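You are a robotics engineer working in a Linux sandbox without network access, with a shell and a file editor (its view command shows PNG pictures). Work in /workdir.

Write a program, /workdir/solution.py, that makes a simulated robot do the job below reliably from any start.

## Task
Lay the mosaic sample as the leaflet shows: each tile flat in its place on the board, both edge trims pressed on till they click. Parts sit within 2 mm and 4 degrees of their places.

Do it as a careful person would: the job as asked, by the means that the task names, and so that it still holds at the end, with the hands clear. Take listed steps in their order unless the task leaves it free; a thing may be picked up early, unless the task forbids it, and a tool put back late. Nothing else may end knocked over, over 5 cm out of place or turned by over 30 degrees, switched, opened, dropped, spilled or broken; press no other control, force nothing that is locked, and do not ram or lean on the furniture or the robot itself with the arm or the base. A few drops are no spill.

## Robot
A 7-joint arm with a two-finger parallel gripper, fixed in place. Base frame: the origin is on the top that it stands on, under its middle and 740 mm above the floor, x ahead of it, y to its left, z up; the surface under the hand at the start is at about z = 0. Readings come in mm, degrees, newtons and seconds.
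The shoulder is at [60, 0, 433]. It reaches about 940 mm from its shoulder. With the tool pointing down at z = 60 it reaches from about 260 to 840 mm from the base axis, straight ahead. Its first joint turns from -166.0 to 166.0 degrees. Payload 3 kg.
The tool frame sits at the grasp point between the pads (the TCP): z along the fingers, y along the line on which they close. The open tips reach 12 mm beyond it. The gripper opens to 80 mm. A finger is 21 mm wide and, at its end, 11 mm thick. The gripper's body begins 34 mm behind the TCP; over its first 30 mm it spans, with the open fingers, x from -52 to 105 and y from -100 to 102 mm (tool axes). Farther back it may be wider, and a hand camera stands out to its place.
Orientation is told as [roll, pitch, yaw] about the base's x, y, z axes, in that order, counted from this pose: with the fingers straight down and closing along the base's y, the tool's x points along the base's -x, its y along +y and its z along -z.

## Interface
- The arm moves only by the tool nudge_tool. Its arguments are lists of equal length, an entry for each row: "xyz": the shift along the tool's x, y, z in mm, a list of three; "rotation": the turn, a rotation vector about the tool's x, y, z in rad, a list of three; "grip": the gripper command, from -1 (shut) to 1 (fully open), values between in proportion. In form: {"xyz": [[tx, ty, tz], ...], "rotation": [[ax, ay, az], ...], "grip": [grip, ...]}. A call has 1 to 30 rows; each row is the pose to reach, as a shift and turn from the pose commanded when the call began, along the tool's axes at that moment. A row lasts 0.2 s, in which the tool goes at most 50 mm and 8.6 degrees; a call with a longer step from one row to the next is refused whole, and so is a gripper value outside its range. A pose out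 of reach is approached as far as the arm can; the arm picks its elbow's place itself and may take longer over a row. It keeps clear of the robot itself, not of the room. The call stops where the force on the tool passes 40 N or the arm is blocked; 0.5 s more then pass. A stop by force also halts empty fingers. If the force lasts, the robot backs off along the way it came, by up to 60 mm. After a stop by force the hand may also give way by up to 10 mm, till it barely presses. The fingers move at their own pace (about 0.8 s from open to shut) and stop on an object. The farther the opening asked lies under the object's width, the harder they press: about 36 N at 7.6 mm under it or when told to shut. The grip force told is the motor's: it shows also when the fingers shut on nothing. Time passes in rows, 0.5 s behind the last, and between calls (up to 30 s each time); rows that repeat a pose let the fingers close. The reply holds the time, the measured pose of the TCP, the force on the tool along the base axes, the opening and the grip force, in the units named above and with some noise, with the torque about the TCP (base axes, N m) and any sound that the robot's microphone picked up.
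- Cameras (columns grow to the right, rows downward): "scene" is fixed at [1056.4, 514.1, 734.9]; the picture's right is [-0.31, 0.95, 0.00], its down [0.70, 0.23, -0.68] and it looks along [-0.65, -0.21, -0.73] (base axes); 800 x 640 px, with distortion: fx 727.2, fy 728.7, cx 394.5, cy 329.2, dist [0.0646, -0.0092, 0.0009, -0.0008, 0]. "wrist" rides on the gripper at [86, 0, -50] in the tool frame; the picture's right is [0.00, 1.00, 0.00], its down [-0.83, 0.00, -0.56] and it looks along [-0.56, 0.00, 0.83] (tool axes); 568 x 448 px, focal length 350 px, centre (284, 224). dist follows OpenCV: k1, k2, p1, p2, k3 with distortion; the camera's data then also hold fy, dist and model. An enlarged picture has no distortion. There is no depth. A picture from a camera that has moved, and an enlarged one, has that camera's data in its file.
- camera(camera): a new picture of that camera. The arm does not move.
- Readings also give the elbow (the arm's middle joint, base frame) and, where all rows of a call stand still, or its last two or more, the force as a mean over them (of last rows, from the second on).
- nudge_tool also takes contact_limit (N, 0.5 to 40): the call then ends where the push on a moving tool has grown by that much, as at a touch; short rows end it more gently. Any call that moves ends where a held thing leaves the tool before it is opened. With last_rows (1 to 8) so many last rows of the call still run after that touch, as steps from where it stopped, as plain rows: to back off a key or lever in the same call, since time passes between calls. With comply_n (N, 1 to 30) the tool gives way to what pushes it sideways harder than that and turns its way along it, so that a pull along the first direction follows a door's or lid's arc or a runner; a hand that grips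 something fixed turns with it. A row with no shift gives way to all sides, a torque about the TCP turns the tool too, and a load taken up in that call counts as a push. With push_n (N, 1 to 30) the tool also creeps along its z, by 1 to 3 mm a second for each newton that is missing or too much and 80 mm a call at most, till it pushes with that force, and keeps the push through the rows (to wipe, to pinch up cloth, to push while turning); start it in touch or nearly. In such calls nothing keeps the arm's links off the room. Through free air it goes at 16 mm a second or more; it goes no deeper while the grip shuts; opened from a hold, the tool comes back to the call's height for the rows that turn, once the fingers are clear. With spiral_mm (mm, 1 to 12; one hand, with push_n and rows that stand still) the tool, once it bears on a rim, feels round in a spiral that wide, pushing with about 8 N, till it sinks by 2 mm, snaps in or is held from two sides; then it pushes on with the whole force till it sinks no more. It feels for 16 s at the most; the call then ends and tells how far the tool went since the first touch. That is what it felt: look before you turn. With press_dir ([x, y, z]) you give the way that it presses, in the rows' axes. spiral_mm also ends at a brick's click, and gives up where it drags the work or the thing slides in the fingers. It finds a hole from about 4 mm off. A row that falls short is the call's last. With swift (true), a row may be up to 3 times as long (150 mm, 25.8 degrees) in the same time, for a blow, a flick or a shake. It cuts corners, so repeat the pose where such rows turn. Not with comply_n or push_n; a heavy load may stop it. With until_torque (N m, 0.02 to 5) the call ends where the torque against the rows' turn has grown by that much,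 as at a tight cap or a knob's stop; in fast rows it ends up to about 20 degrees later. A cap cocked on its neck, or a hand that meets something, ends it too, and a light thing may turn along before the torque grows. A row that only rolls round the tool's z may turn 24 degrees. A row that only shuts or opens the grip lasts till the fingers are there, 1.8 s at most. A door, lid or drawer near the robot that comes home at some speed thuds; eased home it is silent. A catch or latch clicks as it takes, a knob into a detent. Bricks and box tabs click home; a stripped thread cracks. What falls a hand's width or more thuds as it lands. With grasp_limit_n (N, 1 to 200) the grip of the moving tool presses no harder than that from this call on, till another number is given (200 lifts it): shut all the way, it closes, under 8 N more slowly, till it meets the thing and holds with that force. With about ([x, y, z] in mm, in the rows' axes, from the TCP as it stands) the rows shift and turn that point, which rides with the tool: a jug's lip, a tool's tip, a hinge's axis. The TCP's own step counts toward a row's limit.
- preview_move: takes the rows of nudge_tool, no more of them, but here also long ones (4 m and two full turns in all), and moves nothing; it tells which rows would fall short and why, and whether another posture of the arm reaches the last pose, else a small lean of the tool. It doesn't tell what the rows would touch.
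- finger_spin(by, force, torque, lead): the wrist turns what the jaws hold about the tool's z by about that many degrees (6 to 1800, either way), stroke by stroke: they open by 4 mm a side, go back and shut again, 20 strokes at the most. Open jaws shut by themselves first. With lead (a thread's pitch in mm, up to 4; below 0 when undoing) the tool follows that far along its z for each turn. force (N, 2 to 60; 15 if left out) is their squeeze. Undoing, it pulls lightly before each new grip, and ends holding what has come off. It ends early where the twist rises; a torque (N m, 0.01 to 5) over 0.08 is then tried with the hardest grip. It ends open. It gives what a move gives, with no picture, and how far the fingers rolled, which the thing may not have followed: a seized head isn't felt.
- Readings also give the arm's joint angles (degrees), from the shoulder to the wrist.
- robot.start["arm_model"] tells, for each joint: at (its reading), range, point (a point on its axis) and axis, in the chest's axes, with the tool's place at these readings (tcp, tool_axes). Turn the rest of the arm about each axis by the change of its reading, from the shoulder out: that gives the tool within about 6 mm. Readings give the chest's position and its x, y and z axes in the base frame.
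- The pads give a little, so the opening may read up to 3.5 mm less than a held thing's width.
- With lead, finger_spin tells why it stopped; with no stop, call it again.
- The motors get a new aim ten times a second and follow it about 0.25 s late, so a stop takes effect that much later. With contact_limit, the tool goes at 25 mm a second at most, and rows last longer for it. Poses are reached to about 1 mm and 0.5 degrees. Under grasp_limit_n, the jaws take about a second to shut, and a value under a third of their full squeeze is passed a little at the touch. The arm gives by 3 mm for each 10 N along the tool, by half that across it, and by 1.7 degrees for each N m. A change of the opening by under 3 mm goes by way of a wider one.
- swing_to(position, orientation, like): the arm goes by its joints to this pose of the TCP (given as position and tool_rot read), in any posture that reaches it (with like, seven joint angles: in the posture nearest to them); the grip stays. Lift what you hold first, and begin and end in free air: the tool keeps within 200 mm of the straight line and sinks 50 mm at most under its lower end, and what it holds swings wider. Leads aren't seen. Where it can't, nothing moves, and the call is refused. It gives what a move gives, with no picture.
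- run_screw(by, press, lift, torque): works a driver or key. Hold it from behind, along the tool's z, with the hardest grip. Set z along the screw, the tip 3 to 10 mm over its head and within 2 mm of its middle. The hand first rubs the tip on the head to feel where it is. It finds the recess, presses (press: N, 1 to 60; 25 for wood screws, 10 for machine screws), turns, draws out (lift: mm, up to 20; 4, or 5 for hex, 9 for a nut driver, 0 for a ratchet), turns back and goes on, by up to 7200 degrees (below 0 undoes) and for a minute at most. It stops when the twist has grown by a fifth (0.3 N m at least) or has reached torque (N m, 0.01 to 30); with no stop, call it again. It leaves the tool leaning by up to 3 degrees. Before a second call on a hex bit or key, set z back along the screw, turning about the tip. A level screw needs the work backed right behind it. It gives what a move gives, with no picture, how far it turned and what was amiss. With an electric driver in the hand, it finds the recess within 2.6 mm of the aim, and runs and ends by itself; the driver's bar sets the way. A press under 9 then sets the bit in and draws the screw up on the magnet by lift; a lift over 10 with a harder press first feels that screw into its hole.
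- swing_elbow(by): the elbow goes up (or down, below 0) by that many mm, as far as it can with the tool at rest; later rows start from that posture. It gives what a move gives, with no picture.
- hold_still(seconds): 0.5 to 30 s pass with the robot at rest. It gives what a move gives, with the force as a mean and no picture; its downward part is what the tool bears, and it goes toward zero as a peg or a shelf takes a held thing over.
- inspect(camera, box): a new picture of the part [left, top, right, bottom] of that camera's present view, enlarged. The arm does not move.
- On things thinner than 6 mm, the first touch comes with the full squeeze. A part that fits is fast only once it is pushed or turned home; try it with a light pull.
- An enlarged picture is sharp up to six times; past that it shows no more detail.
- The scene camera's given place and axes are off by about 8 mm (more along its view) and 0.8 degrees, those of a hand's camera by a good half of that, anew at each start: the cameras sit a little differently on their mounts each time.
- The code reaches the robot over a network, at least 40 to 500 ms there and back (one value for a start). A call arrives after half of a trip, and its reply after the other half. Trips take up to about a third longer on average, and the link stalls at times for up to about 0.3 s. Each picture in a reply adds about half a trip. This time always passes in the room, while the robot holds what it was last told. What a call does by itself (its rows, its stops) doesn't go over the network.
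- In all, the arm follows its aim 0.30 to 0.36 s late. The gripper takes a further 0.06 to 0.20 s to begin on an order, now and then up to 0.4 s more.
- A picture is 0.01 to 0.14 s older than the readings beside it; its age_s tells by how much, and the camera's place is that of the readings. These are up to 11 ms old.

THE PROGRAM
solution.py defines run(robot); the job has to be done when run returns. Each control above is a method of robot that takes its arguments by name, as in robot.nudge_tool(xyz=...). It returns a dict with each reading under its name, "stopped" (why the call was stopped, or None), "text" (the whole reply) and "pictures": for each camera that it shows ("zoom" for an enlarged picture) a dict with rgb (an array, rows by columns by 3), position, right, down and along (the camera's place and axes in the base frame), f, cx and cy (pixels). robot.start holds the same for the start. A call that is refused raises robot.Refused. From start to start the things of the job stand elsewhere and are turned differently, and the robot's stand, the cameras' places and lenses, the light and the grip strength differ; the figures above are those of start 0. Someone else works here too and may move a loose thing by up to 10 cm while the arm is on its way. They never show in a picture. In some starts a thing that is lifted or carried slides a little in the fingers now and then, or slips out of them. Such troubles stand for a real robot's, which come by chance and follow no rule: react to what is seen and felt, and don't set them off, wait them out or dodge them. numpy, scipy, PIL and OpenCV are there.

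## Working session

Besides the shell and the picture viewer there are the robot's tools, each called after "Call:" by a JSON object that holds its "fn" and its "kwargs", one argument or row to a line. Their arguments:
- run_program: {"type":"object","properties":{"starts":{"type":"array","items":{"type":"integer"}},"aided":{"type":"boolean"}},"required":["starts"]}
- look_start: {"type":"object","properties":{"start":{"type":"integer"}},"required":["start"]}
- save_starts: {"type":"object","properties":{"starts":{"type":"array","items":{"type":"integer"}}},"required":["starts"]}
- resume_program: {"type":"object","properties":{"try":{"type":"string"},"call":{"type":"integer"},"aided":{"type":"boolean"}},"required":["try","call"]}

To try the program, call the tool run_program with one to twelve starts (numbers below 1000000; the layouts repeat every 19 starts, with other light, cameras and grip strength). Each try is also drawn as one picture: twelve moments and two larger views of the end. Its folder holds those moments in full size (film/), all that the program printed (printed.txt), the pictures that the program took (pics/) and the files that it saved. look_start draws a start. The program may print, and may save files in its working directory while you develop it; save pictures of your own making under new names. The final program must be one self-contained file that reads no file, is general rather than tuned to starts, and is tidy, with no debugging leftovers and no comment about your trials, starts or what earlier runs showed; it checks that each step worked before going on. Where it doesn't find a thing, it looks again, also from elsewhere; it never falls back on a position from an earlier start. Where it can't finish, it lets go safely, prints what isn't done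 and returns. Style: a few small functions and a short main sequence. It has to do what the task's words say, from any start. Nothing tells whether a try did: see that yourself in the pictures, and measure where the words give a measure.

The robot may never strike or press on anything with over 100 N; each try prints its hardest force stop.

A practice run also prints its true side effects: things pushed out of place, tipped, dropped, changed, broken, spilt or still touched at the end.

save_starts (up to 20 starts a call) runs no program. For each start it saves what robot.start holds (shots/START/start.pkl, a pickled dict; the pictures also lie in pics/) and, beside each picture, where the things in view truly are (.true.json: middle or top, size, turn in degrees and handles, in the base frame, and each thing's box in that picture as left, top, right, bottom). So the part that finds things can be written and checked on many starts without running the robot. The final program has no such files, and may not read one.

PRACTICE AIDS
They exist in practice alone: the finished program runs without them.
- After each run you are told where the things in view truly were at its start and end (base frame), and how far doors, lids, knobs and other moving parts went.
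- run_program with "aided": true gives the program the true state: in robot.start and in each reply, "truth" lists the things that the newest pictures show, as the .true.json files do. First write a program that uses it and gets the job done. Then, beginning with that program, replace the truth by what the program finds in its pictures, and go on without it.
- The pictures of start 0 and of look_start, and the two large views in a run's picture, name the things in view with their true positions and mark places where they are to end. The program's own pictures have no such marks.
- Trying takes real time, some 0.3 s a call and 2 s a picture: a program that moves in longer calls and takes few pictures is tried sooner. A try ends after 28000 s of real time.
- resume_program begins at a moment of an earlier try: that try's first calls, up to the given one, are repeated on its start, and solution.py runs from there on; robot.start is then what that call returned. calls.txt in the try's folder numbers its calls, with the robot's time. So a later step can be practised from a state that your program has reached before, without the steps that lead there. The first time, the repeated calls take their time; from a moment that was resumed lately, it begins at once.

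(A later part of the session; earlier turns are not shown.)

```bash
cd /workdir/dev; cat src/85_look.py
```

```text
# ---------------------------------------------------------------- looking round

def look_spots(bench, point, yaws, offsets, lean=0.0):
    """Reachable spots that face a point from the given (distance, height) offsets, with nothing between."""
    for (distance, z), yaw in itertools.product(offsets, yaws):
        spot = make_spot(at_height(point - distance * frame(yaw=yaw)[:3, 0], z), yaw, lean)
        sight_line = np.linspace((frame(*spot) @ bench.mount)[:3, 3], point, 30)
        if in_reach(spot) and bench.hand_room(spot) > 15 and bench.room(sight_line) > 3:
            yield spot


def go_to_one(bench, spots, tries=6):
    """Move to the first of some spots that the arm can get to."""
    return any(bench.go(spot) for spot in itertools.islice(spots, tries))


def yaws_near(yaw, step=30):
    return yaw + np.array(sorted(range(-180, 180, step), key=abs))


def find_fixtures(bench):
    """Find the board and the leaflet roughly: with the scene camera, else from over where that points."""
    bench.arm.rise(340)
    first = bench.look("scene")
    aim = first.point_at(first.centre, 0)
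    spots = (np.r_[SHOULDER[:2] + reach * frame(yaw=azimuth(aim) + turn)[:2, 0], 340, azimuth(aim) + roll, 0]
             for reach, turn in ((400, 0), (580, 0), (400, -25), (400, 25)) for roll in (0, 90, 180, -90))
    views = [first]
    while True:
        for view in views:
            if bench.leaflet is None:
                bench.leaflet = find_pattern(view, LEAFLET_PATTERN)
            if bench.board is None:
                bench.board = find_pattern(view, BOARD_PATTERN)
        if bench.board is not None and bench.leaflet is not None:
            return first
        if not go_to_one(bench, spots):
            raise Trouble("the board or the leaflet is nowhere to be seen")
        views = [bench.look("scene"), bench.look()]


def measure_board(bench, mount_spread):
    """Fit the board's frame, and the seat of the hand camera, to views from all sides."""
    middle, views, rough = bench.middle, [], []
    rolls = [-90, 0, 90, 180]
    for roll in rolls if bench.arm.spot[3] - azimuth(bench.arm.spot) < 45 else rolls[::-1]:
        yaws = azimuth(middle) + roll + np.array([0, 12, -12])
        for offset in ((50, 200), (0, 85)) if roll % 180 else ((0, 85), (50, 200)):
            if go_to_one(bench, look_spots(bench, middle, yaws, [offset])):
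                views.append(bench.look())
                rough += [find_pattern(views[-1], BOARD_PATTERN)] if offset[1] > 100 else []
    rough = [unframe(inverse(bench.board) @ pose) for pose in rough if pose is not None]
    if len(views) < 4 or not rough:
        return False
    set_board(bench, bench.board @ frame(*np.median(rough, 0)))
    spread = np.r_[20, 20, 5, np.repeat([5, 0.6], 3) * mount_spread]
    changes, _, share = fit_edges(
        [bench.hide_parts(view) for view in views],
        lambda c, view: (bench.board @ frame(c[0], c[1], 0, c[2]), view.camera @ frame(*c[3:])),
        board_edges, spread, (12, 8, 4, 2, 1.2, 1.2), signed=True)
    measure_board.dbg = changes, share, len(views), len(rough)
    if share > 0.6:
        set_board(bench, bench.board @ frame(changes[0], changes[1], 0, changes[2]))
        bench.camera_error["wrist"] = bench.camera_error["wrist"] @ frame(*changes[3:])
    return share > 0.6


def set_board(bench, pose):
    bench.board = pose
    for part in bench.parts:
        if part.laid:
            part.pose = pose @ part.place


def fit_level(view, pose, edges, reaches, **options):
    """Slide and turn a frame on the table till its edges fit. Returns it, its errors and the share that fits."""
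    changes, errors, share = fit_edges(
        [view], lambda c, view: (pose @ frame(c[0], c[1], 0, c[2]), view.camera), edges,
        np.array([1.0, 1.0, 1.0]) * reaches[0], reaches, **options)
    return pose @ frame(changes[0], changes[1], 0, changes[2]), errors, share


def measure_leaflet(bench):
    yaws = yaws_near(unframe(bench.leaflet)[3] + 90, 20)
    for spot in itertools.islice(look_spots(bench, apply(bench.leaflet, (0, -15, 5)), yaws, [(150, 320), (220, 320)], 10), 4):
        if bench.go(spot):
            view = bench.look()
            rough = find_pattern(view, LEAFLET_PATTERN)
            if rough is not None:
                pose, _, share = fit_level(view, rough, leaflet_edges, (8, 5, 4), spacing=10)
                bench.leaflet = pose if share > 0.3 else rough
                return True
    return False


def correct_scene_camera(bench, view):
    """Shift the scene camera till it sees the board and the leaflet where the hand camera found them."""
    pairs = [(pattern[0][::10], pose, find_pattern(view, pattern))
             for pattern, pose in ((BOARD_PATTERN, bench.board), (LEAFLET_PATTERN, bench.leaflet))]

    def cost(changes):
        misses = [view.project(apply(pose, points), view.camera @ frame(*changes)) - view.project(apply(seen, points))
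                  for points, pose, seen in pairs if seen is not None]
        return np.concatenate([changes / (8, 8, 14, 0.8, 0.8, 0.8)] + [miss.ravel() / 8 for miss in misses])

    bench.camera_error["scene"] = frame(*least_squares(cost, np.zeros(6)).x)
    view.camera = view.camera @ bench.camera_error["scene"]


def survey(bench, wanted):
    """Look from high up, from one place after another, till the wanted parts are found."""
    lookouts = list(itertools.product((0, 180, 90), (0, -280, 280)))
    for _ in lookouts:
        if all(part.pose is not None for part in wanted):
            break
        turn, along = lookouts[bench.surveys % len(lookouts)]
        bench.surveys += 1
        point = bench.middle + bench.leaflet[:3, :3] @ (along, 80, 0)
        if go_to_one(bench, look_spots(bench, point, yaws_near(azimuth(point) + turn), [(100, 300), (200, 300)])):
            bench.note_parts(bench.look(), point, 400)
            bench.note_parts(bench.look("scene"), bench.middle, 540)
    return all(part.pose is not None for part in wanted)


def keep_record(bench):
    """Take a view of the board, against which anything that falls on it will show."""
    spots = look_spots(bench, bench.middle, yaws_near(bench.arm.spot[3]), [(60, 200)])
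    if not go_to_one(bench, spots):
        raise Trouble("the board cannot be looked over")
    view = bench.look()
    for part in bench.parts:
        if part.pose is not None and not part.laid:
            view.hide(part.body(margin=6))
    bench.record = bench.arm.spot, view


def get_ready(bench):
    scene = find_fixtures(bench)
    if not (measure_board(bench, 1) or measure_board(bench, 1)):
        raise Trouble("the board cannot be made out clearly")
    if not measure_leaflet(bench):
        raise Trouble("the leaflet cannot be made out clearly")
    correct_scene_camera(bench, scene)
    bench.note_parts(scene, bench.middle, 540)
    survey(bench, bench.parts)
    tiles = [part.body(margin=10) for part in bench.parts if part.pose is not None and part.size != TRIM]
    bench.table = Delaunay(np.concatenate([*tiles, bench.board_points(), bench.leaflet_points(), [(0, 0, 0)]])[:, :2])
    keep_record(bench)


def sight(bench, part):
    """Measure a loose part from close by. False, and its pose forgotten, if it is not about there."""
    tried = []
    for _ in range(5):
        before = part.pose[:3, 3]
        yaws = [grasp.spot[3] for grasp in grasps(bench, part, part.pose)] + list(yaws_near(bench.arm.spot[3]))
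        yaws = [yaw for yaw in yaws if all(abs(wrap(yaw - old)) > 50 for old in tried)]
        offsets = [(0, 90), (45, 130)] * (part.size != TRIM and not tried) + [(45, 170), (110, 190), (150, 240)]
        if not go_to_one(bench, look_spots(bench, before, yaws, offsets), 12):
            break
        view = bench.look()
        seen = bench.note_parts(view, before, 240).get(part)
        if seen is None:
            tried.append(bench.arm.spot[3])
        elif np.linalg.norm(seen.pose[:3, 3] - before) < 25:
            part.pose = seen.pose
            if part.size != TRIM:
                pose, _, share = fit_level(view, seen.pose, lambda eye: part_edges(part.size, eye), (3, 2, 1.2), spacing=3)
                part.pose = pose if share > 0.5 else seen.pose
            sight.dbg = seen.score, seen.whole, seen.tint, part.pose
            return True
        else:
            tried = []
    bench.searched.append(part.pose[:2, 3])
    part.pose = None
    return False


# ---------------------------------------------------------------- finding a part that fell

def change_on_board(bench, part):
    """The rough pose of a part that has come to lie on or against the board since the record, or None."""
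    spot, before = bench.record
    if not bench.go(spot):
        return None
    now, ground = bench.look(), ground_grid(bench.middle, 210, 28.0)
    clear = np.all([sample(view.clear, view.project(ground)) > 0.99 for view in (before, now)], 0)
    old, new = (cv2.GaussianBlur(sample(tints(view.rgb), view.project(ground)), (0, 0), 0.8) for view in (before, now))
    change = np.linalg.norm(new - old - np.median((new - old)[clear], 0), axis=2)
    near = box_distance(apply(inverse(bench.board), ground) - BOARD_MIDDLE, *bounds(BOARD_SIZE)) < part.size[0] / 2 + 20
    likeness = np.float32(ramp(change, 0.08, 0.25) * clear * near)
    eye = now.camera[:3, 3] - bench.middle
    score, _, yaw, at = best_stencil(likeness, [part.size], eye[:2] / eye[2])
    change_on_board.dbg = score
    return frame(*ground[at[1], at[0]], yaw) if score > 0.25 else None


def fit_freely(bench, part, rough):
    """Fit a part's pose, however it may lean, to views from three sides. None if nothing fits."""
    looks, first = [], bench.arm.spot[3]
    offsets = [(70, 200), (130, 220)] if part.size == TRIM else [(10, 120), (60, 150), (130, 200)]
    for turn in (0, 120, 240):
        if go_to_one(bench, look_spots(bench, rough[:3, 3], first + turn + np.array([0, 25, -25]), offsets)):
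            view = bench.look()
            looks.append((view, edge_field(view, 2.0)))
    spread = (25, 9, 12, 5, 9, 12) if part.size == TRIM else (9, 9, 12, 14, 24, 24)
    pose, score = search_pose(looks, part.size, rough, spread, 15000) if looks else (None, 0)
    fit_freely.dbg = score, len(looks)
    return pose if score > 0.25 else None


def find_dropped(bench, part):
    """Find how a part lies that slipped out or did not seat: at the board, else on the table."""
    rough = change_on_board(bench, part)
    pose = None if rough is None else fit_freely(bench, part, rough)
    if pose is None and (sight(bench, part) or survey(bench, [part])):
        pose = fit_freely(bench, part, part.pose)
    if pose is not None:
        x, y, _, yaw, _, _ = unframe(pose)
        part.pose = frame(x, y, part.size[2], yaw) if part.lies_flat(pose) else pose
    part.dropped = part.pose is None
```

```bash
cd /workdir/dev; cat src/90_job.py; cat overlay.py; cat trace.lst; cat build.py; cat tr.sh
```

```text
# ---------------------------------------------------------------- picking up and putting down

SQUEEZE = 15         # newtons
RELEASE = 38.8       # the hand's height with the fingertips just above laid tiles


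@dataclass
class Grasp:
    cost: float
    spot: np.ndarray
    width: float
    opening: float


def grasps(bench, part, pose, margin=0.0):
    """The ways to grip a part at a pose, best first. A trim is held off its middle, so that one end shows."""
    usual, deepest = (-14, 5.0) if part.size == TRIM else (0, 6.5)
    found = []
    for quarter, aside in itertools.product((0, 2) if part.size == TRIM else range(4),
                                            (0,) if part.lies_flat(pose) else (0, -0.25, 0.25)):
        length, width = part.size[quarter % 2], part.size[1 - quarter % 2]
        turned = pose @ frame(yaw=90 * quarter) @ frame(usual + aside * length)
        top, lopsided = make_spot(turned[:3, 3], unframe(turned)[3]), abs(turned[2, 1]) * width / 2
        for depth, spare in itertools.product(np.arange(deepest, 2, -0.9), (14, 8)):
            spot = top + (0, 0, TIP - depth - lopsided, 0, 0)
            gap = bench.gap(apply(frame(*spot), fingers(width + spare)), part)
            if gap > 0.7 + margin / 3 and spot[2] > TIP + 2:
                further = spot + np.r_[margin * frame(yaw=azimuth(spot))[:3, 0], 0, 0]
                room = bench.hand_room(spot)
                if in_reach(spot) and in_reach(further) and room > 7 + margin:
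                    cost = (abs(spot[3] - bench.arm.spot[3]) / 180 + (width > part.size[1]) + (14 - spare) / 3
                            + 10 / (gap + 3) + 30 / room + deepest - depth + lopsided / 2 + 4 * abs(aside))
                    found.append(Grasp(cost, spot, width, width + spare))
                break
    return sorted(found, key=lambda grasp: grasp.cost)


def is_handy(bench, part, pose):
    """Whether a part at that pose would lie well on the table, where it is easy to grip."""
    return (bench.over_table(part.body(pose)) and radius(pose[:3, 3]) > 260
            and bench.room(part.body(pose)) > 20 and bool(grasps(bench, part, pose, 15)))


def shifts(bench, part):
    """Free straight slides on the table, shortest first, after which a part is easy to grip."""
    body = part.body()
    least = min(6, bench.gap(body, part) - 1)
    for distance, heading in itertools.product((30, 50, 75, 100, 135, 170), yaws_near(azimuth(body[0]), 15)):
        shift = distance * frame(yaw=heading)[:3, 0]
        if is_handy(bench, part, frame(*shift) @ part.pose):
            swept = np.concatenate([body + k * shift for k in np.linspace(0, 1, distance // 8)])
            if bench.gap(swept, part) > least and bench.room(swept) > min(8, bench.room(body) - 1):
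                yield np.r_[shift, 0, 0]


def pressing_spots(bench, part):
    """Spots in which the shut fingertips bear on a part's top, best first."""
    half = np.array(part.size[:2]) / 2
    options = []
    for lean in (0, -12, -20, -26, 15, 25, 35):
        inset = np.minimum(half, -2 if lean == 0 else 4)
        for point in lattice(inset - half, half - inset, max(10, half[0] / 6)):
            contact = apply(part.pose, (*point, 0))
            for yaw in azimuth(contact) + np.arange(ROLL_RANGE[0], ROLL_RANGE[1], 15):
                cost = abs(lean) / 12 + 2 * np.linalg.norm(point / (half + 5)) + abs(yaw - bench.arm.spot[3]) / 400
                options.append((cost, contact, yaw, lean))
    for _, contact, yaw, lean in sorted(options, key=lambda option: option[0]):
        spot = make_spot(contact - apply(frame(yaw=yaw, lean=lean), (10.5 * np.sign(lean), 0, -TIP)), yaw, lean)
        if fits(bench, part, spot):
            yield spot


def fits(bench, part, spot):
    """Whether the shut hand has room at a low spot, touching nothing but the given part."""
    hand = apply(frame(*spot), HAND)
    return (in_reach(spot) and hand[:, 2].min() > 7 and bench.room(hand) > 4
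            and min(bench.gap(hand, part) - 4, bench.gap(apply(frame(*spot), fingers(0)), part)) > 1)


def drag(bench, part):
    """Slide a part that cannot be gripped to a better place, under the shut fingertips."""
    arm, options = bench.arm, list(itertools.islice(shifts(bench, part), 16))
    arm.opening = 0
    for start in itertools.islice(pressing_spots(bench, part), 30):
        slides = (line(start, start + shift, 5) for shift in options)
        slide = next((path for path in slides if all(fits(bench, part, spot) for spot in path[::-3])), None)
        if slide is not None and bench.go(at_height(start, start[2] + 20), start, *slide):
            drag.dbg = start, slide[-1] - start
            if arm.lower(start[2] - 4, 2) and arm.spot[2] < start[2] + 4:
                arm.move(arm.spot - (0, 0, 2.5, 0, 0))
                arm.move(arm.spot + slide[-1] - start, 5)
                part.pose = frame(*(slide[-1] - start)[:3]) @ part.pose
            arm.rise(start[2] + 20)
            return True
    return False


def measure_hold(bench):
    """See how far along the fingers the gripped part sits. False if it does not sit squarely."""
    part = bench.held
    view = bench.look(box=None if part.size == TRIM else [142, 224, 426, 448])
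    view.clear[2:-2, 2:-2] = 1
    view.camera = bench.mount @ bench.camera_error["wrist"]
    spread = np.r_[abs(bench.in_hand[0, :3]) * 9, 0, 0, 0]
    pose, score = search_pose([(view, edge_field(view, 2.0))], part.size, bench.in_hand, spread, 120)
    shift = pose[0, 3] - bench.in_hand[0, 3]
    bench.in_hand[0, 3] += shift if part.size == TRIM or abs(shift) > 1.5 else shift / 2
    measure_hold.dbg = shift, score
    return score > 0.3


def pick(bench, part, grasp):
    """Grip the part below the hand and lift it. True if it sits squarely in the fingers."""
    arm, flat, square = bench.arm, part.lies_flat(part.pose), False
    arm.grip(grasp.opening)
    if not arm.lower(grasp.spot[2], 4) or not flat:
        if flat:
            arm.settle(grasp.spot, (0.6, 0.8, 0.4))
        arm.grip(0, grasp_limit_n=SQUEEZE)
        if abs(arm.width + 0.8 - grasp.width) < (2 if flat else 4):
            x, _, z, yaw, _, _ = unframe(inverse(arm.hand) @ part.pose)
            bench.held, bench.in_hand = part, frame(x, 0, z, 90 * round(yaw / 90))
            square = flat and measure_hold(bench)
    if bench.held is None:
        arm.grip(grasp.opening)
        part.misses += 1
        part.dropped = not flat or part.misses % 3 == 0
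    arm.rise(CARRY if square else CARRY + 20)
    return square


def still_held(bench):
    """False if the hand is empty. A part that has slipped out is expected somewhere below it."""
    if bench.held is not None and bench.arm.width < 8:
        x, y, _, yaw, _, _ = unframe(bench.arm.hand @ bench.in_hand)
        bench.held.pose, bench.held.dropped = frame(x, y, bench.held.size[2], yaw), True
        bench.held = None
    return bench.held is not None


def let_go(bench, pose, spare):
    bench.arm.grip(bench.arm.width + spare)
    bench.held.pose, bench.held = pose, None


def set_down(bench):
    """Lay the held part on the nearest free patch of the table."""
    part, arm = bench.held, bench.arm
    start, (x, y, _, yaw, _, _) = arm.spot, unframe(arm.hand @ bench.in_hand)
    for clearance in (25, 12):
        for shift in sorted(lattice((-400, -400, 0), (400, 400, 0), 20), key=np.linalg.norm):
            pose = frame(*shift) @ frame(x, y, part.size[2], yaw)
            if is_handy(bench, part, pose) and bench.gap(part.body(pose), part) > clearance:
                spot = make_spot(start[:3] + shift, start[3])
                arrived = bench.go(spot, at_height(spot, TIP + 2))
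                if arrived:
                    arm.lower(TIP + 2, 4)
                if still_held(bench) and arrived:
                    let_go(bench, pose, 12)
                if bench.held is None:
                    arm.rise(CARRY)
                    return
    raise Trouble(f"there is no room to put the {part} down")


def fetch(bench, part):
    """One try at getting a part into the hand. True if it sits there squarely."""
    if part.dropped:
        find_dropped(bench, part)
        if part.pose is not None and np.linalg.norm((bench.board @ part.place - part.pose)[:3, 3]) < 3:
            if press_home(bench, part):
                return False
    if not survey(bench, [part]):
        raise Trouble(f"the {part} is nowhere to be seen")
    if part.lies_flat(part.pose) and not sight(bench, part):
        return False
    options = grasps(bench, part, part.pose)
    for grasp in options[part.misses // 2:] + options[:part.misses // 2]:
        bench.arm.opening = grasp.opening
        if bench.go(at_height(grasp.spot, grasp.spot[2] + 24), grasp.spot):
            return pick(bench, part, grasp)
    if not drag(bench, part):
        bench.arm.raise_elbow()
    return False


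# ---------------------------------------------------------------- laying

def laying_spots(bench, part, in_hand):
    """The hand's spots that bring a part over its place, those that face the board's middle first."""
    options = []
    for turn in range(0, 360, 90 if part.size[0] == part.size[1] else 180):
        hand = bench.board @ part.place @ frame(yaw=turn) @ inverse(in_hand)
        spot = make_spot(at_height(hand[:3, 3], CARRY), unframe(hand)[3])
        if in_reach(spot) and bench.hand_room(at_height(spot, RELEASE)) > 7:
            options.append((abs(spot[3] - bench.arm.spot[3]) / 4 + apply(inverse(hand), bench.middle)[0], spot))
    return [spot for _, spot in sorted(options, key=lambda option: option[0])]


def board_in_place(bench):
    """Check the board from where the hand is; if it has moved, find it anew and return False."""
    pose, errors, share = fit_level(bench.hide_parts(bench.look()), bench.board, board_edges, (4, 2, 1.2), signed=True)
    moved = abs(unframe(inverse(bench.board) @ pose)[[0, 1, 3]])
    board_in_place.dbg = moved, errors, share
    if share > 0.6 and (moved < 0.8 + 2 * errors).all():
        return True
    if not measure_board(bench, 0.1):
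        bench.board = None
        find_fixtures(bench)
        if not measure_board(bench, 0.1):
            raise Trouble("the board cannot be made out clearly")
    keep_record(bench)
    return False


def feel_height(arm, point, force):
    """Press the shut fingertips down on a point; returns how far above it they meet something."""
    spot = np.r_[point[:2], point[2] + TIP, arm.spot[3:]]
    arm.move(at_height(spot, arm.spot[2]))
    arm.lower(spot[2] - 4 - 0.3 * force, force, 1.5)
    height = arm.hand[2, 3] - spot[2]
    arm.rise(spot[2] + max(height, 0) + 8)
    return height


def press_home(bench, part):
    """Press on a part at its place, a trim till it clicks, and feel whether it lies at its proper height."""
    arm, pose = bench.arm, bench.board @ part.place
    arm.opening = 0
    arm.rise(CARRY - 6)
    if not go_to_one(bench, [make_spot(at_height(pose[:3, 3], CARRY - 6), yaw) for yaw in yaws_near(arm.spot[3], 90)]):
        return False
    arm.grip(0)
    if part.size == TRIM:
        heights = [feel_height(arm, apply(pose, (x, 0, 0)), 20) for x in (0, -STUD_X, STUD_X)]
        part.laid = max(heights[1:]) < 0.9 and min(heights) > -1.5
    else:
        heights = [feel_height(arm, pose[:3, 3], 4)]
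        part.laid = abs(heights[0]) < 0.8
    press_home.dbg = heights, arm.sounds
    arm.sounds = ""
    part.pose, part.dropped = pose, not part.laid
    arm.rise(CARRY)
    return part.laid


def carry(bench, part):
    """Bring the held part over its place; returns the hand's spot there, or None."""
    for _ in range(3):
        for spot in laying_spots(bench, part, bench.in_hand):
            arrived = bench.go(spot, at_height(spot, RELEASE))
            if not still_held(bench):
                return None
            if arrived:
                if board_in_place(bench):
                    return spot
                break
        if not still_held(bench):
            return None
    return None


def place(bench, part):
    """Lower the held part to its place, let it drop in and press it home."""
    arm, spot = bench.arm, carry(bench, part)
    if spot is None:
        return
    arm.settle(spot, (1.5, 1.5, 1.5), 0.25 if part.size == TRIM else 0.5)
    if part.size == TRIM:
        arm.lower(RELEASE + 4, 4)
        arm.settle(at_height(spot, max(RELEASE + 4, arm.spot[2])), (0.4, 0.35, 0.5))
        arm.lower(RELEASE - 0.3, 4, 1)
    else:
        arm.lower(RELEASE + 1, 4)
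        arm.settle(at_height(spot, max(RELEASE, arm.spot[2] - 1)), (0.35, 0.35, 0.4))
    let_go(bench, bench.board @ part.place, 7)
    arm.rise(CARRY - 6)
    press_home(bench, part)


def lay(bench, part):
    """Lay one part, starting over whenever a step has not worked."""
    for _ in range(12):
        if fetch(bench, part):
            place(bench, part)
        if still_held(bench):
            set_down(bench)
        if part.laid:
            keep_record(bench)
            return
    raise Trouble(f"the {part} could not be laid")


def run(robot):
    bench = Bench(robot)
    try:
        get_ready(bench)
        for part in bench.parts:
            lay(bench, part)
    except (Trouble, robot.Refused) as trouble:
        print("Stopped:", trouble)
    bench.arm.rise(150)
    print("not laid:", [str(part) for part in bench.parts if not part.laid])


# ======== development overlay
import pickle, time, traceback, sys, functools
np.set_printoptions(precision=2, suppress=True, linewidth=200)
LOG, STACK, G = [], [], {}
def _fmt(v):
    if isinstance(v, Part): return str(v)
    if isinstance(v, Bench) or isinstance(v, Arm) or isinstance(v, View): return ''
    if isinstance(v, Grasp): return f'G{v.spot.round(1)} o{v.opening}'
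    if isinstance(v, np.ndarray): return str(unframe(v).round(1)) if v.shape == (4, 4) else str(v.round(2))
    if isinstance(v, (tuple, list)): return '(' + ' '.join(_fmt(a) for a in v) + ')'
    if isinstance(v, (float, np.floating)): return '%.2f' % v
    if callable(v): return ''
    return str(v)
def say(*a):
    G['out'].write('%4d %5.0f %s%s\n' % (G['n'], G['bench'].arm.reply['t'], ' ' * len(STACK), ' '.join(_fmt(x) for x in a))); G['out'].flush()
def _trace(f, show=True):
    @functools.wraps(f)
    def w(*a, **k):
        STACK.append(f.__name__); w.dbg = None; t = time.process_time()
        try: r = f(*a, **k)
        finally: STACK.pop()
        if show is True or (show and show(r)): say(f.__name__, *[x for x in a if not isinstance(x, list)][:2 if f.__name__ == 'go' else 9], '->', r, '' if w.dbg is None else w.dbg, '[%.1f]' % (time.process_time() - t) if time.process_time() - t > 4 else '')
        return r
    return w
for _n in TRACE:
    if _n.lstrip('-') in globals(): globals()[_n.lstrip('-')] = _trace(globals()[_n.lstrip('-')], _n[0] != '-')
Bench.go = _trace(Bench.go, lambda r: not r)
Arm.settle = _trace(Arm.settle, lambda r: not r)
_look = Bench.look
def look(self, camera='wrist', box=None):
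    v = _look(self, camera, box)
    LOG.append(dict(n=G['n'], tag='/'.join(STACK), cam=camera, view=v, hand=self.arm.hand, width=self.arm.width, truth=G.get('truth'), board=self.board, leaflet=self.leaflet, mount=self.mount, err=self.camera_error['wrist'],
        held=None if self.held is None else self.parts.index(self.held), in_hand=None if self.in_hand is None else self.in_hand.copy(), part=G.get('part'), parts=[(p.pose, p.laid) for p in self.parts]))
    return v
Bench.look = look
_note = Bench.note_parts
def note(self, view, *a):
    r = _note(self, view, *a)
    if 'sight' not in STACK: say('noted', len(r), 'missing', [p for p in self.parts if not p.laid and p.pose is None])
    return r
Bench.note_parts = note
_lay = lay
def lay(bench, part):
    G['part'] = bench.parts.index(part); say('=====', G['part'], part, part.pose); n = G['n']
    try: _lay(bench, part)
    except Trouble as t:
        say('TROUBLE', t); print('TROUBLE', t)
        if bench.held is not None: raise
lay.__wrapped__ = _lay
_let_go = let_go
def let_go(bench, pose, spare):
    if HOLD_PICS and 'place' in STACK:
        STACK.append('held'); bench.look(box=None if bench.held.size == TRIM else [142, 224, 426, 448]); STACK.pop()
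    _let_go(bench, pose, spare)
_init = Bench.__init__
def init(self, robot): _init(self, robot); G['bench'] = self
Bench.__init__ = init
class Spy:
    def __init__(s, r): s.r = r; s.start = r.start; s.Refused = r.Refused
    def __getattr__(s, name):
        def call(**k):
            r = getattr(s.r, name)(**k); G['n'] += 1
            if name == 'swing_elbow': say('elbow', r['joint angles'])
            if name == 'inspect': G['truth'] = r.get('truth')
            if name == 'preview_move' and r.get('would fall short'): say('preview', r['would fall short'][:110])
            if name == 'nudge_tool':
                if r.get('heard') and not 'press_home' in STACK: say('heard', r['heard'], '/'.join(STACK), r['position'])
                if r['stopped'] and not ('feel_height' in STACK and 'asked' in r['stopped']): say('STOP', '/'.join(STACK), r['stopped'].split(': ')[-1].split(';')[0][:40], r['position'], r['contact_force'], r['gripper_width'])
                G['calls'].append((G['n'], '/'.join(STACK), {a: r[a] for a in ('t', 'position', 'tool_rot', 'contact_force', 'moment', 'gripper_width', 'joint angles')}))
            return r
        return call
_run = run
def run(robot):
    G.update(n=0, out=open('trace.txt', 'w'), calls=[]); t = time.time()
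    try: _run(Spy(robot))
    except Exception: print(traceback.format_exc()[-700:]); say(traceback.format_exc())
    for l in LOG:
        v = l.pop('view'); l.update(png=cv2.imencode('.png', v.rgb.astype('u1'))[1], clear=cv2.imencode('.png', v.clear.astype('u1'))[1], f=v.focal, c=v.centre, camera=v.camera,
            sightings=[(s.size, s.pose, s.tint, s.score) for s in getattr(v, 'sightings', [])])
    pickle.dump((LOG, G['calls']), open('log.pkl', 'wb')); print('calls', G['n'], 'pics', len(LOG), 'real %.0f cpu %.0f' % (time.time() - t, time.process_time()))
HOLD_PICS = True
find_fixtures measure_board measure_leaflet -survey sight drag pick measure_hold board_in_place -feel_height -place -carry press_home set_down find_dropped fit_freely change_on_board -keep_record
import glob,sys,re
src=''.join(open(f).read() for f in sorted(glob.glob('/workdir/dev/src/*.py')))
if 'final' in sys.argv:
    src=''.join(l for l in src.splitlines(True) if '.dbg' not in l and 'view.sightings' not in l)
else:
    extra=[a for a in sys.argv[1:] if a.endswith('.py')]
    src+=''.join(open(a).read() for a in extra)
    src+='\nTRACE='+repr(open('/workdir/dev/trace.lst').read().split())+open('/workdir/dev/overlay.py').read()
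compile(src,'solution.py','exec'); open('/workdir/solution.py','w').write(src); print(len(src.splitlines()),'lines')
#!/bin/bash
# tr.sh RUN START [width] [exclude]
f=$(ls -d /workdir/runs/$(printf %03d $1)_start$2)/trace.txt
grep -v -E "survey  -> True|STOP place/feel|feel_height|${4:-zzzz}" $f | sed -E 's/ +/ /g; s/would fall short: row [0-9, ]+//; s/ \(1 is at the shoulder\)//; s/; another posture.*//' | cut -c1-${3:-150}
```

```bash
cd /workdir/dev; cat src/40_pattern.py src/50_edges.py src/55_outline.py src/60_parts.py; python3 build.py
```

```text
# ---------------------------------------------------------------- finding the board and the leaflet

WOOD, PAPER, DARK = (0, 0.14, -0.28), (0.3, 0, -0.03), (-0.55, -0.03, -0.1)
ORANGE, BLUE = (-0.2, 0.5, -0.75), (-0.45, -0.55, 0.35)


def make_pattern(patches, anchors, step, place=np.array):
    """Points with the tints expected there, and the middles of the orange patches among them."""
    groups = [(place(lattice(low, high, step)), tint) for low, high, tint in patches]
    return (np.concatenate([points for points, _ in groups]),
            np.concatenate([[tint] * len(points) for points, tint in groups]), place(anchors))


BOARD_PATTERN = make_pattern(
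    [((-118, -50, 16), (-104, 50, 16), ORANGE), ((-96, -58, 16), (98, -45, 16), DARK),
     ((-96, 45, 16), (98, 58, 16), DARK), ((97, -40, 16), (97, 40, 16), DARK),
     ((-96, -40, 16), (-96, 40, 16), DARK), ((-143, -60, 6), (-143, 60, 6), WOOD),
     ((119, -60, 6), (119, 60, 6), WOOD), ((-120, -79, 6), (100, -79, 6), WOOD),
     ((-120, 79, 6), (100, 79, 6), WOOD)], [(-111, 0, 16)], 8)

LEAFLET_PATTERN = make_pattern(
    [((44, 18), (50, 74), ORANGE), ((62, 45), (81, 64), BLUE), ((146, 29), (152, 48), BLUE),
     ((-154, 55), (-150, 72), ORANGE), ((-135, 63), (-119, 72), BLUE), ((132, 50), (136, 66), DARK),
     ((-170, 213), (-130, 227), DARK), ((120, 110), (200, 170), PAPER), ((-25, 10), (30, 75), PAPER),
     ((174, 10), (202, 85), PAPER), ((-202, 10), (-176, 85), PAPER), ((-200, 4), (200, 4), PAPER),
     ((-200, -14), (200, -14), WOOD)], [(47, 46), (-152, 64)], 10, on_sheet)


def find_pattern(view, pattern):
    """The frame in which a pattern with an orange patch matches the picture, or None."""
    points, expected, anchors = pattern
    tint = tints(cv2.GaussianBlur(view.rgb, (0, 0), 1.2))

    def mismatch(spot):
        pixels = view.project(apply(frame(spot[0], spot[1], 0, spot[2]), points))
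        seen = sample(view.clear, pixels) > 0.99
        if seen.mean() < 0.6:
            return 1.0
        found, wanted = sample(tint, pixels[seen]), expected[seen]
        found, wanted = found - found.mean(0), wanted - wanted.mean(0)
        return 1 - (found * wanted).sum() / (np.linalg.norm(found) * np.linalg.norm(wanted) + 1e-6)

    redness = (tint[..., 1] - np.percentile(tint[..., 1], 75) - 0.12).clip(0) * view.clear
    _, blobs, _, middles = cv2.connectedComponentsWithStats(
        cv2.dilate((redness > 0).astype(np.uint8), np.ones((5, 5), np.uint8)))
    spots = []
    for blob in 1 + np.argsort(-np.bincount(blobs.ravel(), redness.ravel() ** 2)[1:])[:8]:
        for anchor, yaw in itertools.product(anchors, range(0, 360, 4)):
            origin = view.point_at(middles[blob], anchor[2]) - apply(frame(yaw=yaw), anchor)
            spots.append((origin[0], origin[1], yaw))
    fits = [minimize(mismatch, spot, method="Nelder-Mead",
                     options={"initial_simplex": spot + np.eye(4, 3) * (8, 8, 3), "xatol": 0.3})
            for spot in sorted(spots, key=mismatch)[:4]]
    best = min(fits, key=lambda fit: fit.fun, default=None)
    view.dbg = None if best is None else best.fun
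    if best is None or best.fun > 0.3:
        return None
    return frame(best.x[0], best.x[1], 0, best.x[2])


# ---------------------------------------------------------------- exact poses from edges

def loop(corners):
    return [(corners[i - 1], corners[i]) for i in range(len(corners))]


def rectangle(low, high, z):
    """The corners of a level rectangle, anticlockwise."""
    return np.array([(low[0], low[1], z), (high[0], low[1], z), (high[0], high[1], z), (low[0], high[1], z)])


def board_edges(eye):
    """The board's clean edges as seen from a point, each with its brighter side on the left."""
    edges = loop(rectangle(*LABEL, BOARD_TOP))
    edges += [(end + BOARD_MIDDLE, start + BOARD_MIDDLE)
              for start, end in part_edges(BOARD_SIZE, eye - BOARD_MIDDLE, 2.2)]
    for ends in RIBS:
        for start, end in itertools.permutations(np.c_[ends, [BOARD_TOP] * 2]):
            right = np.cross(end - start, (0, 0, 1)) / np.linalg.norm(end - start)
            slope = right @ (start - eye) / (eye[2] - BOARD_TOP)
            if slope > 0.15:
                far_side = right * max(0.38 + 4.17 * slope, 0.95 + 2.5 * slope)
                edges.append((start + far_side, end + far_side))
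    return edges


def leaflet_edges(eye):
    return loop(on_sheet(rectangle((-SHEET_WIDTH / 2, 0), (SHEET_WIDTH / 2, SHEET_LENGTH), 0)[:, :2]))


def part_edges(size, eye, rounding=1.0):
    """The upper edges of a rounded box that stand out against the ground, as seen from a point."""
    low, high = bounds(size, -rounding)
    edges = []
    for start, end in loop(rectangle(low, high, high[2])):
        grazing = np.cross((end - start) / np.linalg.norm(end - start), eye - start)
        if grazing[2] > -rounding:
            offset = rounding * grazing / np.linalg.norm(grazing)
            edges.append((start + offset, end + offset))
    return edges


def match_edges(view, pose, camera, edges, reach, signed, spacing):
    """Points on a model's edges, with the nearby edges of the picture that they belong to."""
    points, ahead = [], []
    for start, end in edges:
        length = np.linalg.norm(end - start)
        for part in np.linspace(2.5, length - 2.5, max(int(length / spacing), 4)) / length:
            points.append(start + part * (end - start))
            ahead.append(points[-1] + (end - start) / length)
    points = np.array(points)
    pixels = view.project(apply(pose, points), camera)
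    along = view.project(apply(pose, ahead), camera) - pixels
    scale = view.focal / apply(inverse(camera) @ pose, points)[:, 2].clip(20)
    left = along[:, ::-1] * (1, -1) / (np.linalg.norm(along, axis=1, keepdims=True) + 1e-9)
    offsets = np.linspace(-1.4, 1.4, 57) * reach
    lines = pixels[:, None] + (left * scale[:, None])[:, None] * offsets[:, None]
    seen = sample(view.clear, lines[:, 8:-8]).min(1) > 0.99
    profile = np.mean([sample(view.rgb, lines + k * along[:, None]) for k in (-1, -0.5, 0, 0.5, 1)], 0)
    blur = max(2.0, 0.8 / (np.median(scale) * reach / 20))
    rise = gaussian_filter1d(profile, blur, axis=1, order=1) * blur * 2.5
    strength = np.linalg.norm(rise, axis=2) * (rise.sum(2) > 0 if signed else 1)
    merit = (strength.clip(max=60) + 0.1 * strength) * np.exp(-0.5 * (offsets / reach) ** 2)
    peak = 8 + merit[:, 8:-8].argmax(1)
    rows = np.arange(len(points))
    for _ in range(4):
        peak = (peak + np.argmax([strength[rows, peak + k] for k in (-1, 0, 1)], 0) - 1).clip(1, 55)
    before, top, after = (strength[rows, peak + k] for k in (-1, 0, 1))
    shift = offsets[peak] + ((before - after) / (2 * (before + after - 2 * top) - 1e-6)).clip(-1, 1) * reach / 20
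    good = seen & (top > 8)
    found = pixels + left * (scale * shift)[:, None]
    return points[good], found[good], (left / scale[:, None])[good], seen.sum()


def fit_edges(views, place, edges, spread, reaches, signed=False, spacing=4):
    """Fit small changes of the given spread; place(changes, view) gives the model's and camera's frames.

    Returns the changes, their standard errors and the share of the visible edge points that fit.
    """
    def misses(changes):
        out = []
        for view, (points, found, across, _) in zip(views, matches):
            pose, camera = place(changes, view)
            out.append(((view.project(apply(pose, points), camera) - found) * across).sum(1))
        return np.concatenate(out)

    def cost(changes):
        miss = misses(changes) / noise
        return np.r_[np.sign(miss) * np.sqrt(np.log1p(miss ** 2)), changes / spread]

    changes = np.zeros(len(spread))
    for reach in reaches:
        noise, matches = reach / 4, []
        for view in views:
            pose, camera = place(changes, view)
            eye = apply(inverse(pose), camera[:3, 3])
            matches.append(match_edges(view, pose, camera, edges(eye), reach, signed, spacing))
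        fit = least_squares(cost, changes, x_scale=spread, max_nfev=12)
        changes = fit.x
    errors = np.sqrt(np.diag(inverse(fit.jac.T @ fit.jac)))
    fit_edges.dbg = (matches, misses(changes))
    return changes, errors, (abs(misses(changes)) < 2 * noise).sum() / max(sum(m[3] for m in matches), 1)


# ---------------------------------------------------------------- searching for a part's outline

def edge_field(view, blur):
    """The sharp edges of a view as vectors at twice the angle of their normal, with its mask behind them."""
    shade = cv2.GaussianBlur(np.sqrt(view.rgb + 20), (0, 0), 0.8)
    dx, dy = (cv2.Sobel(shade, -1, *order, scale=1 / 8) for order in ((1, 0), (0, 1)))
    doubled = np.dstack([(dx * dx - dy * dy).sum(2), 2 * (dx * dy).sum(2)])
    slope = np.sqrt(np.linalg.norm(doubled, axis=2)) + 1e-4
    weight = ramp(slope - cv2.medianBlur(np.uint8(np.clip(200 * slope, 0, 255)), 11) / 200, 0.02, 0.2)
    field = cv2.GaussianBlur(np.float32(doubled * (weight / slope ** 2)[..., None]), (0, 0), blur)
    return np.dstack([field * view.clear[..., None], view.clear])


def outline_scores(view, field, size, poses):
    """For each of many poses, how well a part's visible edges lie on those of the picture."""
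    low, high = bounds(size, -0.3)
    edges = np.array([loop(rectangle(low, high, z)) for z in (high[2], low[2])]).reshape(8, 2, 3)
    local = inverse(view.camera) @ poses
    ends = np.einsum("nij,ekj->neki", local[:, :3, :3], edges) + local[:, None, None, :3, 3]
    ends = np.float32(ends[..., :2] / ends[..., 2:].clip(1) * view.focal + view.centre)
    along = ends[:, :, 1] - ends[:, :, 0]
    steps = np.linspace(0.06, 0.94, 10, dtype=np.float32)[:, None]
    cosine, sine, clear = np.moveaxis(sample(field, ends[:, :, :1] + along[:, :, None] * steps).mean(2), -1, 0)
    angle = 2 * np.arctan2(along[..., 0], -along[..., 1])
    fit = cosine * np.cos(angle) + sine * np.sin(angle) + 0.25 * (1 - clear)
    eye = -np.einsum("nji,nj->ni", local[:, :3, :3], local[:, :3, 3])
    facing = np.cross(edges[:4, 1] - edges[:4, 0], eye[:, None] - edges[:4, 0])[..., 2] < 0
    return np.where(facing, (fit[:, :4] + fit[:, 4:]) / 2, fit[:, :4]).mean(1)


def search_pose(looks, size, pose, spread, count):
    """Try ever smaller random changes to a pose on (view, field) pairs. Returns the best, and its score."""
    chance, best = np.random.default_rng(0), pose[None]
    for narrowing in (1, 0.35, 0.15, 0.07, 0.03):
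        changes = chance.uniform(-narrowing, narrowing, (count, 6)) * spread
        poses = np.r_[best, best[chance.integers(len(best), size=count)] @ frames(changes)]
        scores = np.mean([outline_scores(view, field, size, poses) for view, field in looks], 0)
        best = poses[np.argsort(-scores)[:1 + int(narrowing * count / 100)]]
    return best[0], scores.max()


# ---------------------------------------------------------------- finding loose parts

CELL = 1.5


@dataclass
class Sighting:
    size: tuple
    pose: np.ndarray
    tint: np.ndarray
    score: float
    whole: bool


def stencil(size, yaw, sweep, shape=None, at=None):
    """Masks of a part's top face, of its whole outline and of a ring round that, on a grid of cells."""
    corners = apply(frame(yaw=yaw), rectangle(*bounds(size), 0))[:, :2] / CELL
    outline = np.r_[corners, corners + sweep * size[2] / CELL]
    if shape is None:
        at = np.ceil(abs(outline).max(0) + 4).astype(int)
        shape = 2 * at[::-1] + 1
    top, whole = np.zeros((2, *shape), np.uint8)
    for mask, points in ((top, corners), (whole, outline)):
        cv2.fillConvexPoly(mask, cv2.convexHull(((points + at) * 16).astype(np.int32)), 1, shift=4)
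    ring = cv2.dilate(whole, np.ones((7, 7), np.uint8)) - whole
    return cv2.erode(top, np.ones((3, 3), np.uint8)), whole, ring


def best_stencil(likeness, sizes, sweep):
    """The score, size, yaw and cell of the part that explains a patch of a likeness map best."""
    def score(size, yaw):
        top, _, ring = stencil(size, yaw, sweep)
        kernel = np.float32(top / top.sum() - ring / ring.sum())
        _, peak, _, at = cv2.minMaxLoc(cv2.filter2D(likeness, -1, kernel, borderType=cv2.BORDER_CONSTANT))
        return peak, size, yaw, at

    step = 3 if TRIM in sizes else 9
    _, size, yaw, _ = max(score(size, yaw) for size in sizes for yaw in range(0, 90 if size[0] == size[1] else 180, step))
    return max(score(size, yaw + turn * step / 3) for turn in (-1, 0, 1))


def table_tints(view, ground):
    """The picture's tints at a grid of points, less those of the wood around, and where they are known."""
    pixels = view.project(ground)
    clear = sample(view.clear, pixels) > 0.99
    tint = cv2.GaussianBlur(sample(tints(view.rgb), pixels), (0, 0), 0.7)
    warm = clear & (tint[..., 1] - tint[..., 2] > 0.12)
    if warm.sum() < 200:
        return tint, clear & False
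    wood = np.median(tint[warm], 0)
    plain = clear & (abs(tint - wood)[..., 1:] < (0.1, 0.25)).all(-1)
    coarse = np.where(plain[..., None], tint, wood)[::4, ::4]
    coarse = cv2.medianBlur(np.uint8(np.clip(128 + 200 * (coarse - wood), 0, 255)), 15)
    return tint - wood - (cv2.resize(np.float32(coarse), clear.shape[::-1]) - 128) / 200, clear


def ground_grid(middle, span, height):
    axis = np.arange(-span, span, CELL)
    return np.dstack([*np.meshgrid(middle[0] + axis, middle[1] + axis), np.full((len(axis),) * 2, height)])


def find_tiles(view, middle, span):
    """The tiles that lie flat on the table in a square round a point; they are all bluer than its wood."""
    ground = ground_grid(middle, span, 10.0)
    tint, clear = table_tints(view, ground)
    bright, red, blue = np.moveaxis(tint, -1, 0)
    likeness = ramp(blue - red, 0.11, 0.21)
    vivid, bluish = red < -0.45, blue + 0.25 * red > 0.17
    shades = [vivid & bluish, vivid & ~bluish, ~vivid & (bright > -0.4), ~vivid & (bright <= -0.4)]
    solid = cv2.morphologyEx(np.uint8(likeness * clear > 0.5), cv2.MORPH_OPEN, np.ones((3, 3), np.uint8))
    count, blobs, stats, middles = cv2.connectedComponentsWithStats(solid)
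    least, found = 210 / CELL ** 2, []
    for blob in range(1, count):
        left, top, width, height, area = stats[blob]
        if not least < area < 9000 / CELL ** 2 or max(width, height) * CELL > 150:
            continue
        crop = np.s_[max(top - 10, 0):top + height + 10, max(left - 10, 0):left + width + 10]
        eye = view.camera[:3, 3] - ground[int(middles[blob][1]), int(middles[blob][0])]
        sweep = eye[:2] / (eye[2] + 10)
        mine = blobs[crop] == blob
        rest = np.float32(np.where(clear[crop], likeness[crop], 0.45))
        while (rest * mine).sum() > least:
            patch = rest * (mine | (blobs[crop] == 0))
            best = best_stencil(patch, TILES, sweep)
            for shade in shades if best[0] < 0.75 else ():
                if least < (patch * shade[crop]).sum() < 0.85 * patch.sum():
                    best = max(best, best_stencil(patch * shade[crop], TILES, sweep))
            score, size, yaw, at = best
            face, whole, ring = (mask > 0 for mask in stencil(size, yaw, sweep, rest.shape, at))
            if score < 0.6 or clear[crop][face].mean() < 0.6 or clear[crop][ring].mean() < 0.4:
                break
            rest[whole] = 0
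            colour = np.median(tint[crop][face & clear[crop]], 0)
            pose = frame(*ground[crop][at[1], at[0]], yaw)
            found.append(Sighting(size, pose, colour, score, clear[crop][ring].mean() > 0.85))
    return found


def find_trims(view, middle, span):
    """The trims on the table, from their straight edges: their brass often mirrors the wood's own colour."""
    field, guesses = edge_field(view, 1.0), []
    segments = cv2.createLineSegmentDetector().detect(np.uint8(view.rgb[..., 2]))[0]
    for segment, height in itertools.product([] if segments is None else segments.reshape(-1, 2, 2), (0, TRIM[2])):
        start, end = (view.point_at(pixel, height)[:2] for pixel in segment)
        spare = TRIM[0] - np.linalg.norm(end - start)
        if (-15 < spare < 140 and abs(start - middle[:2]).max() < span and np.ptp(segment, axis=0).max() > 15
                and sample(view.clear, np.linspace(*segment, 9)).mean() > 0.7):
            edge = frame(*(start + end) / 2, TRIM[2], np.degrees(np.arctan2(*(end - start)[::-1])))
            poses = edge @ frames(np.array([(x, y, 0, 0, 0, 0) for y in (-7, 7)
                                            for x in np.arange(-spare / 2 - 10, spare / 2 + 10, 1.5)]))
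            scores = outline_scores(view, field, TRIM, poses)
            guesses.append((scores.max(), poses[scores.argmax()]))
    found, tint = [], tints(view.rgb)
    for _, guess in sorted(guesses, key=lambda guess: -guess[0])[:14]:
        pose, score = search_pose([(view, field)], TRIM, guess, (4, 3, 0, 2, 0, 0), 200)
        pixels = view.project(apply(pose, lattice((-88, -30, 0), (88, 30, 0), 6)))
        strips, clear = sample(tint, pixels).reshape(-1, 11, 3), sample(view.clear, pixels).reshape(-1, 11) > 0.5
        left, face, right = (np.median(strips[:, band][clear[:, band]], 0) if clear[:, band].any() else None
                             for band in (np.s_[:2], np.s_[5:6], np.s_[9:]))
        sides = [side for side in (left, right) if side is not None]
        if face is not None and sides:
            yellower = np.clip(np.mean(sides, 0)[2] - face[2], -0.3, 0.3)
            unlike = np.linalg.norm((sides[0] - sides[-1]) * (0.4, 1, 1))
            score += 0.2 + 0.7 * yellower - 0.25 * ramp(unlike, 0.08, 0.25)
            found.append(Sighting(TRIM, pose, face, score, clear[:, 5].mean() > 0.9))
    found.sort(key=lambda seen: -seen.score)
    return [seen for rank, seen in enumerate(found) if not any(
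        box_distance(apply(inverse(other.pose) @ seen.pose, lattice((-92, 0, 0), (92, 0, 0), 8)), *bounds(TRIM)).min() < 5
        for other in found[:rank])]
1423 lines
```

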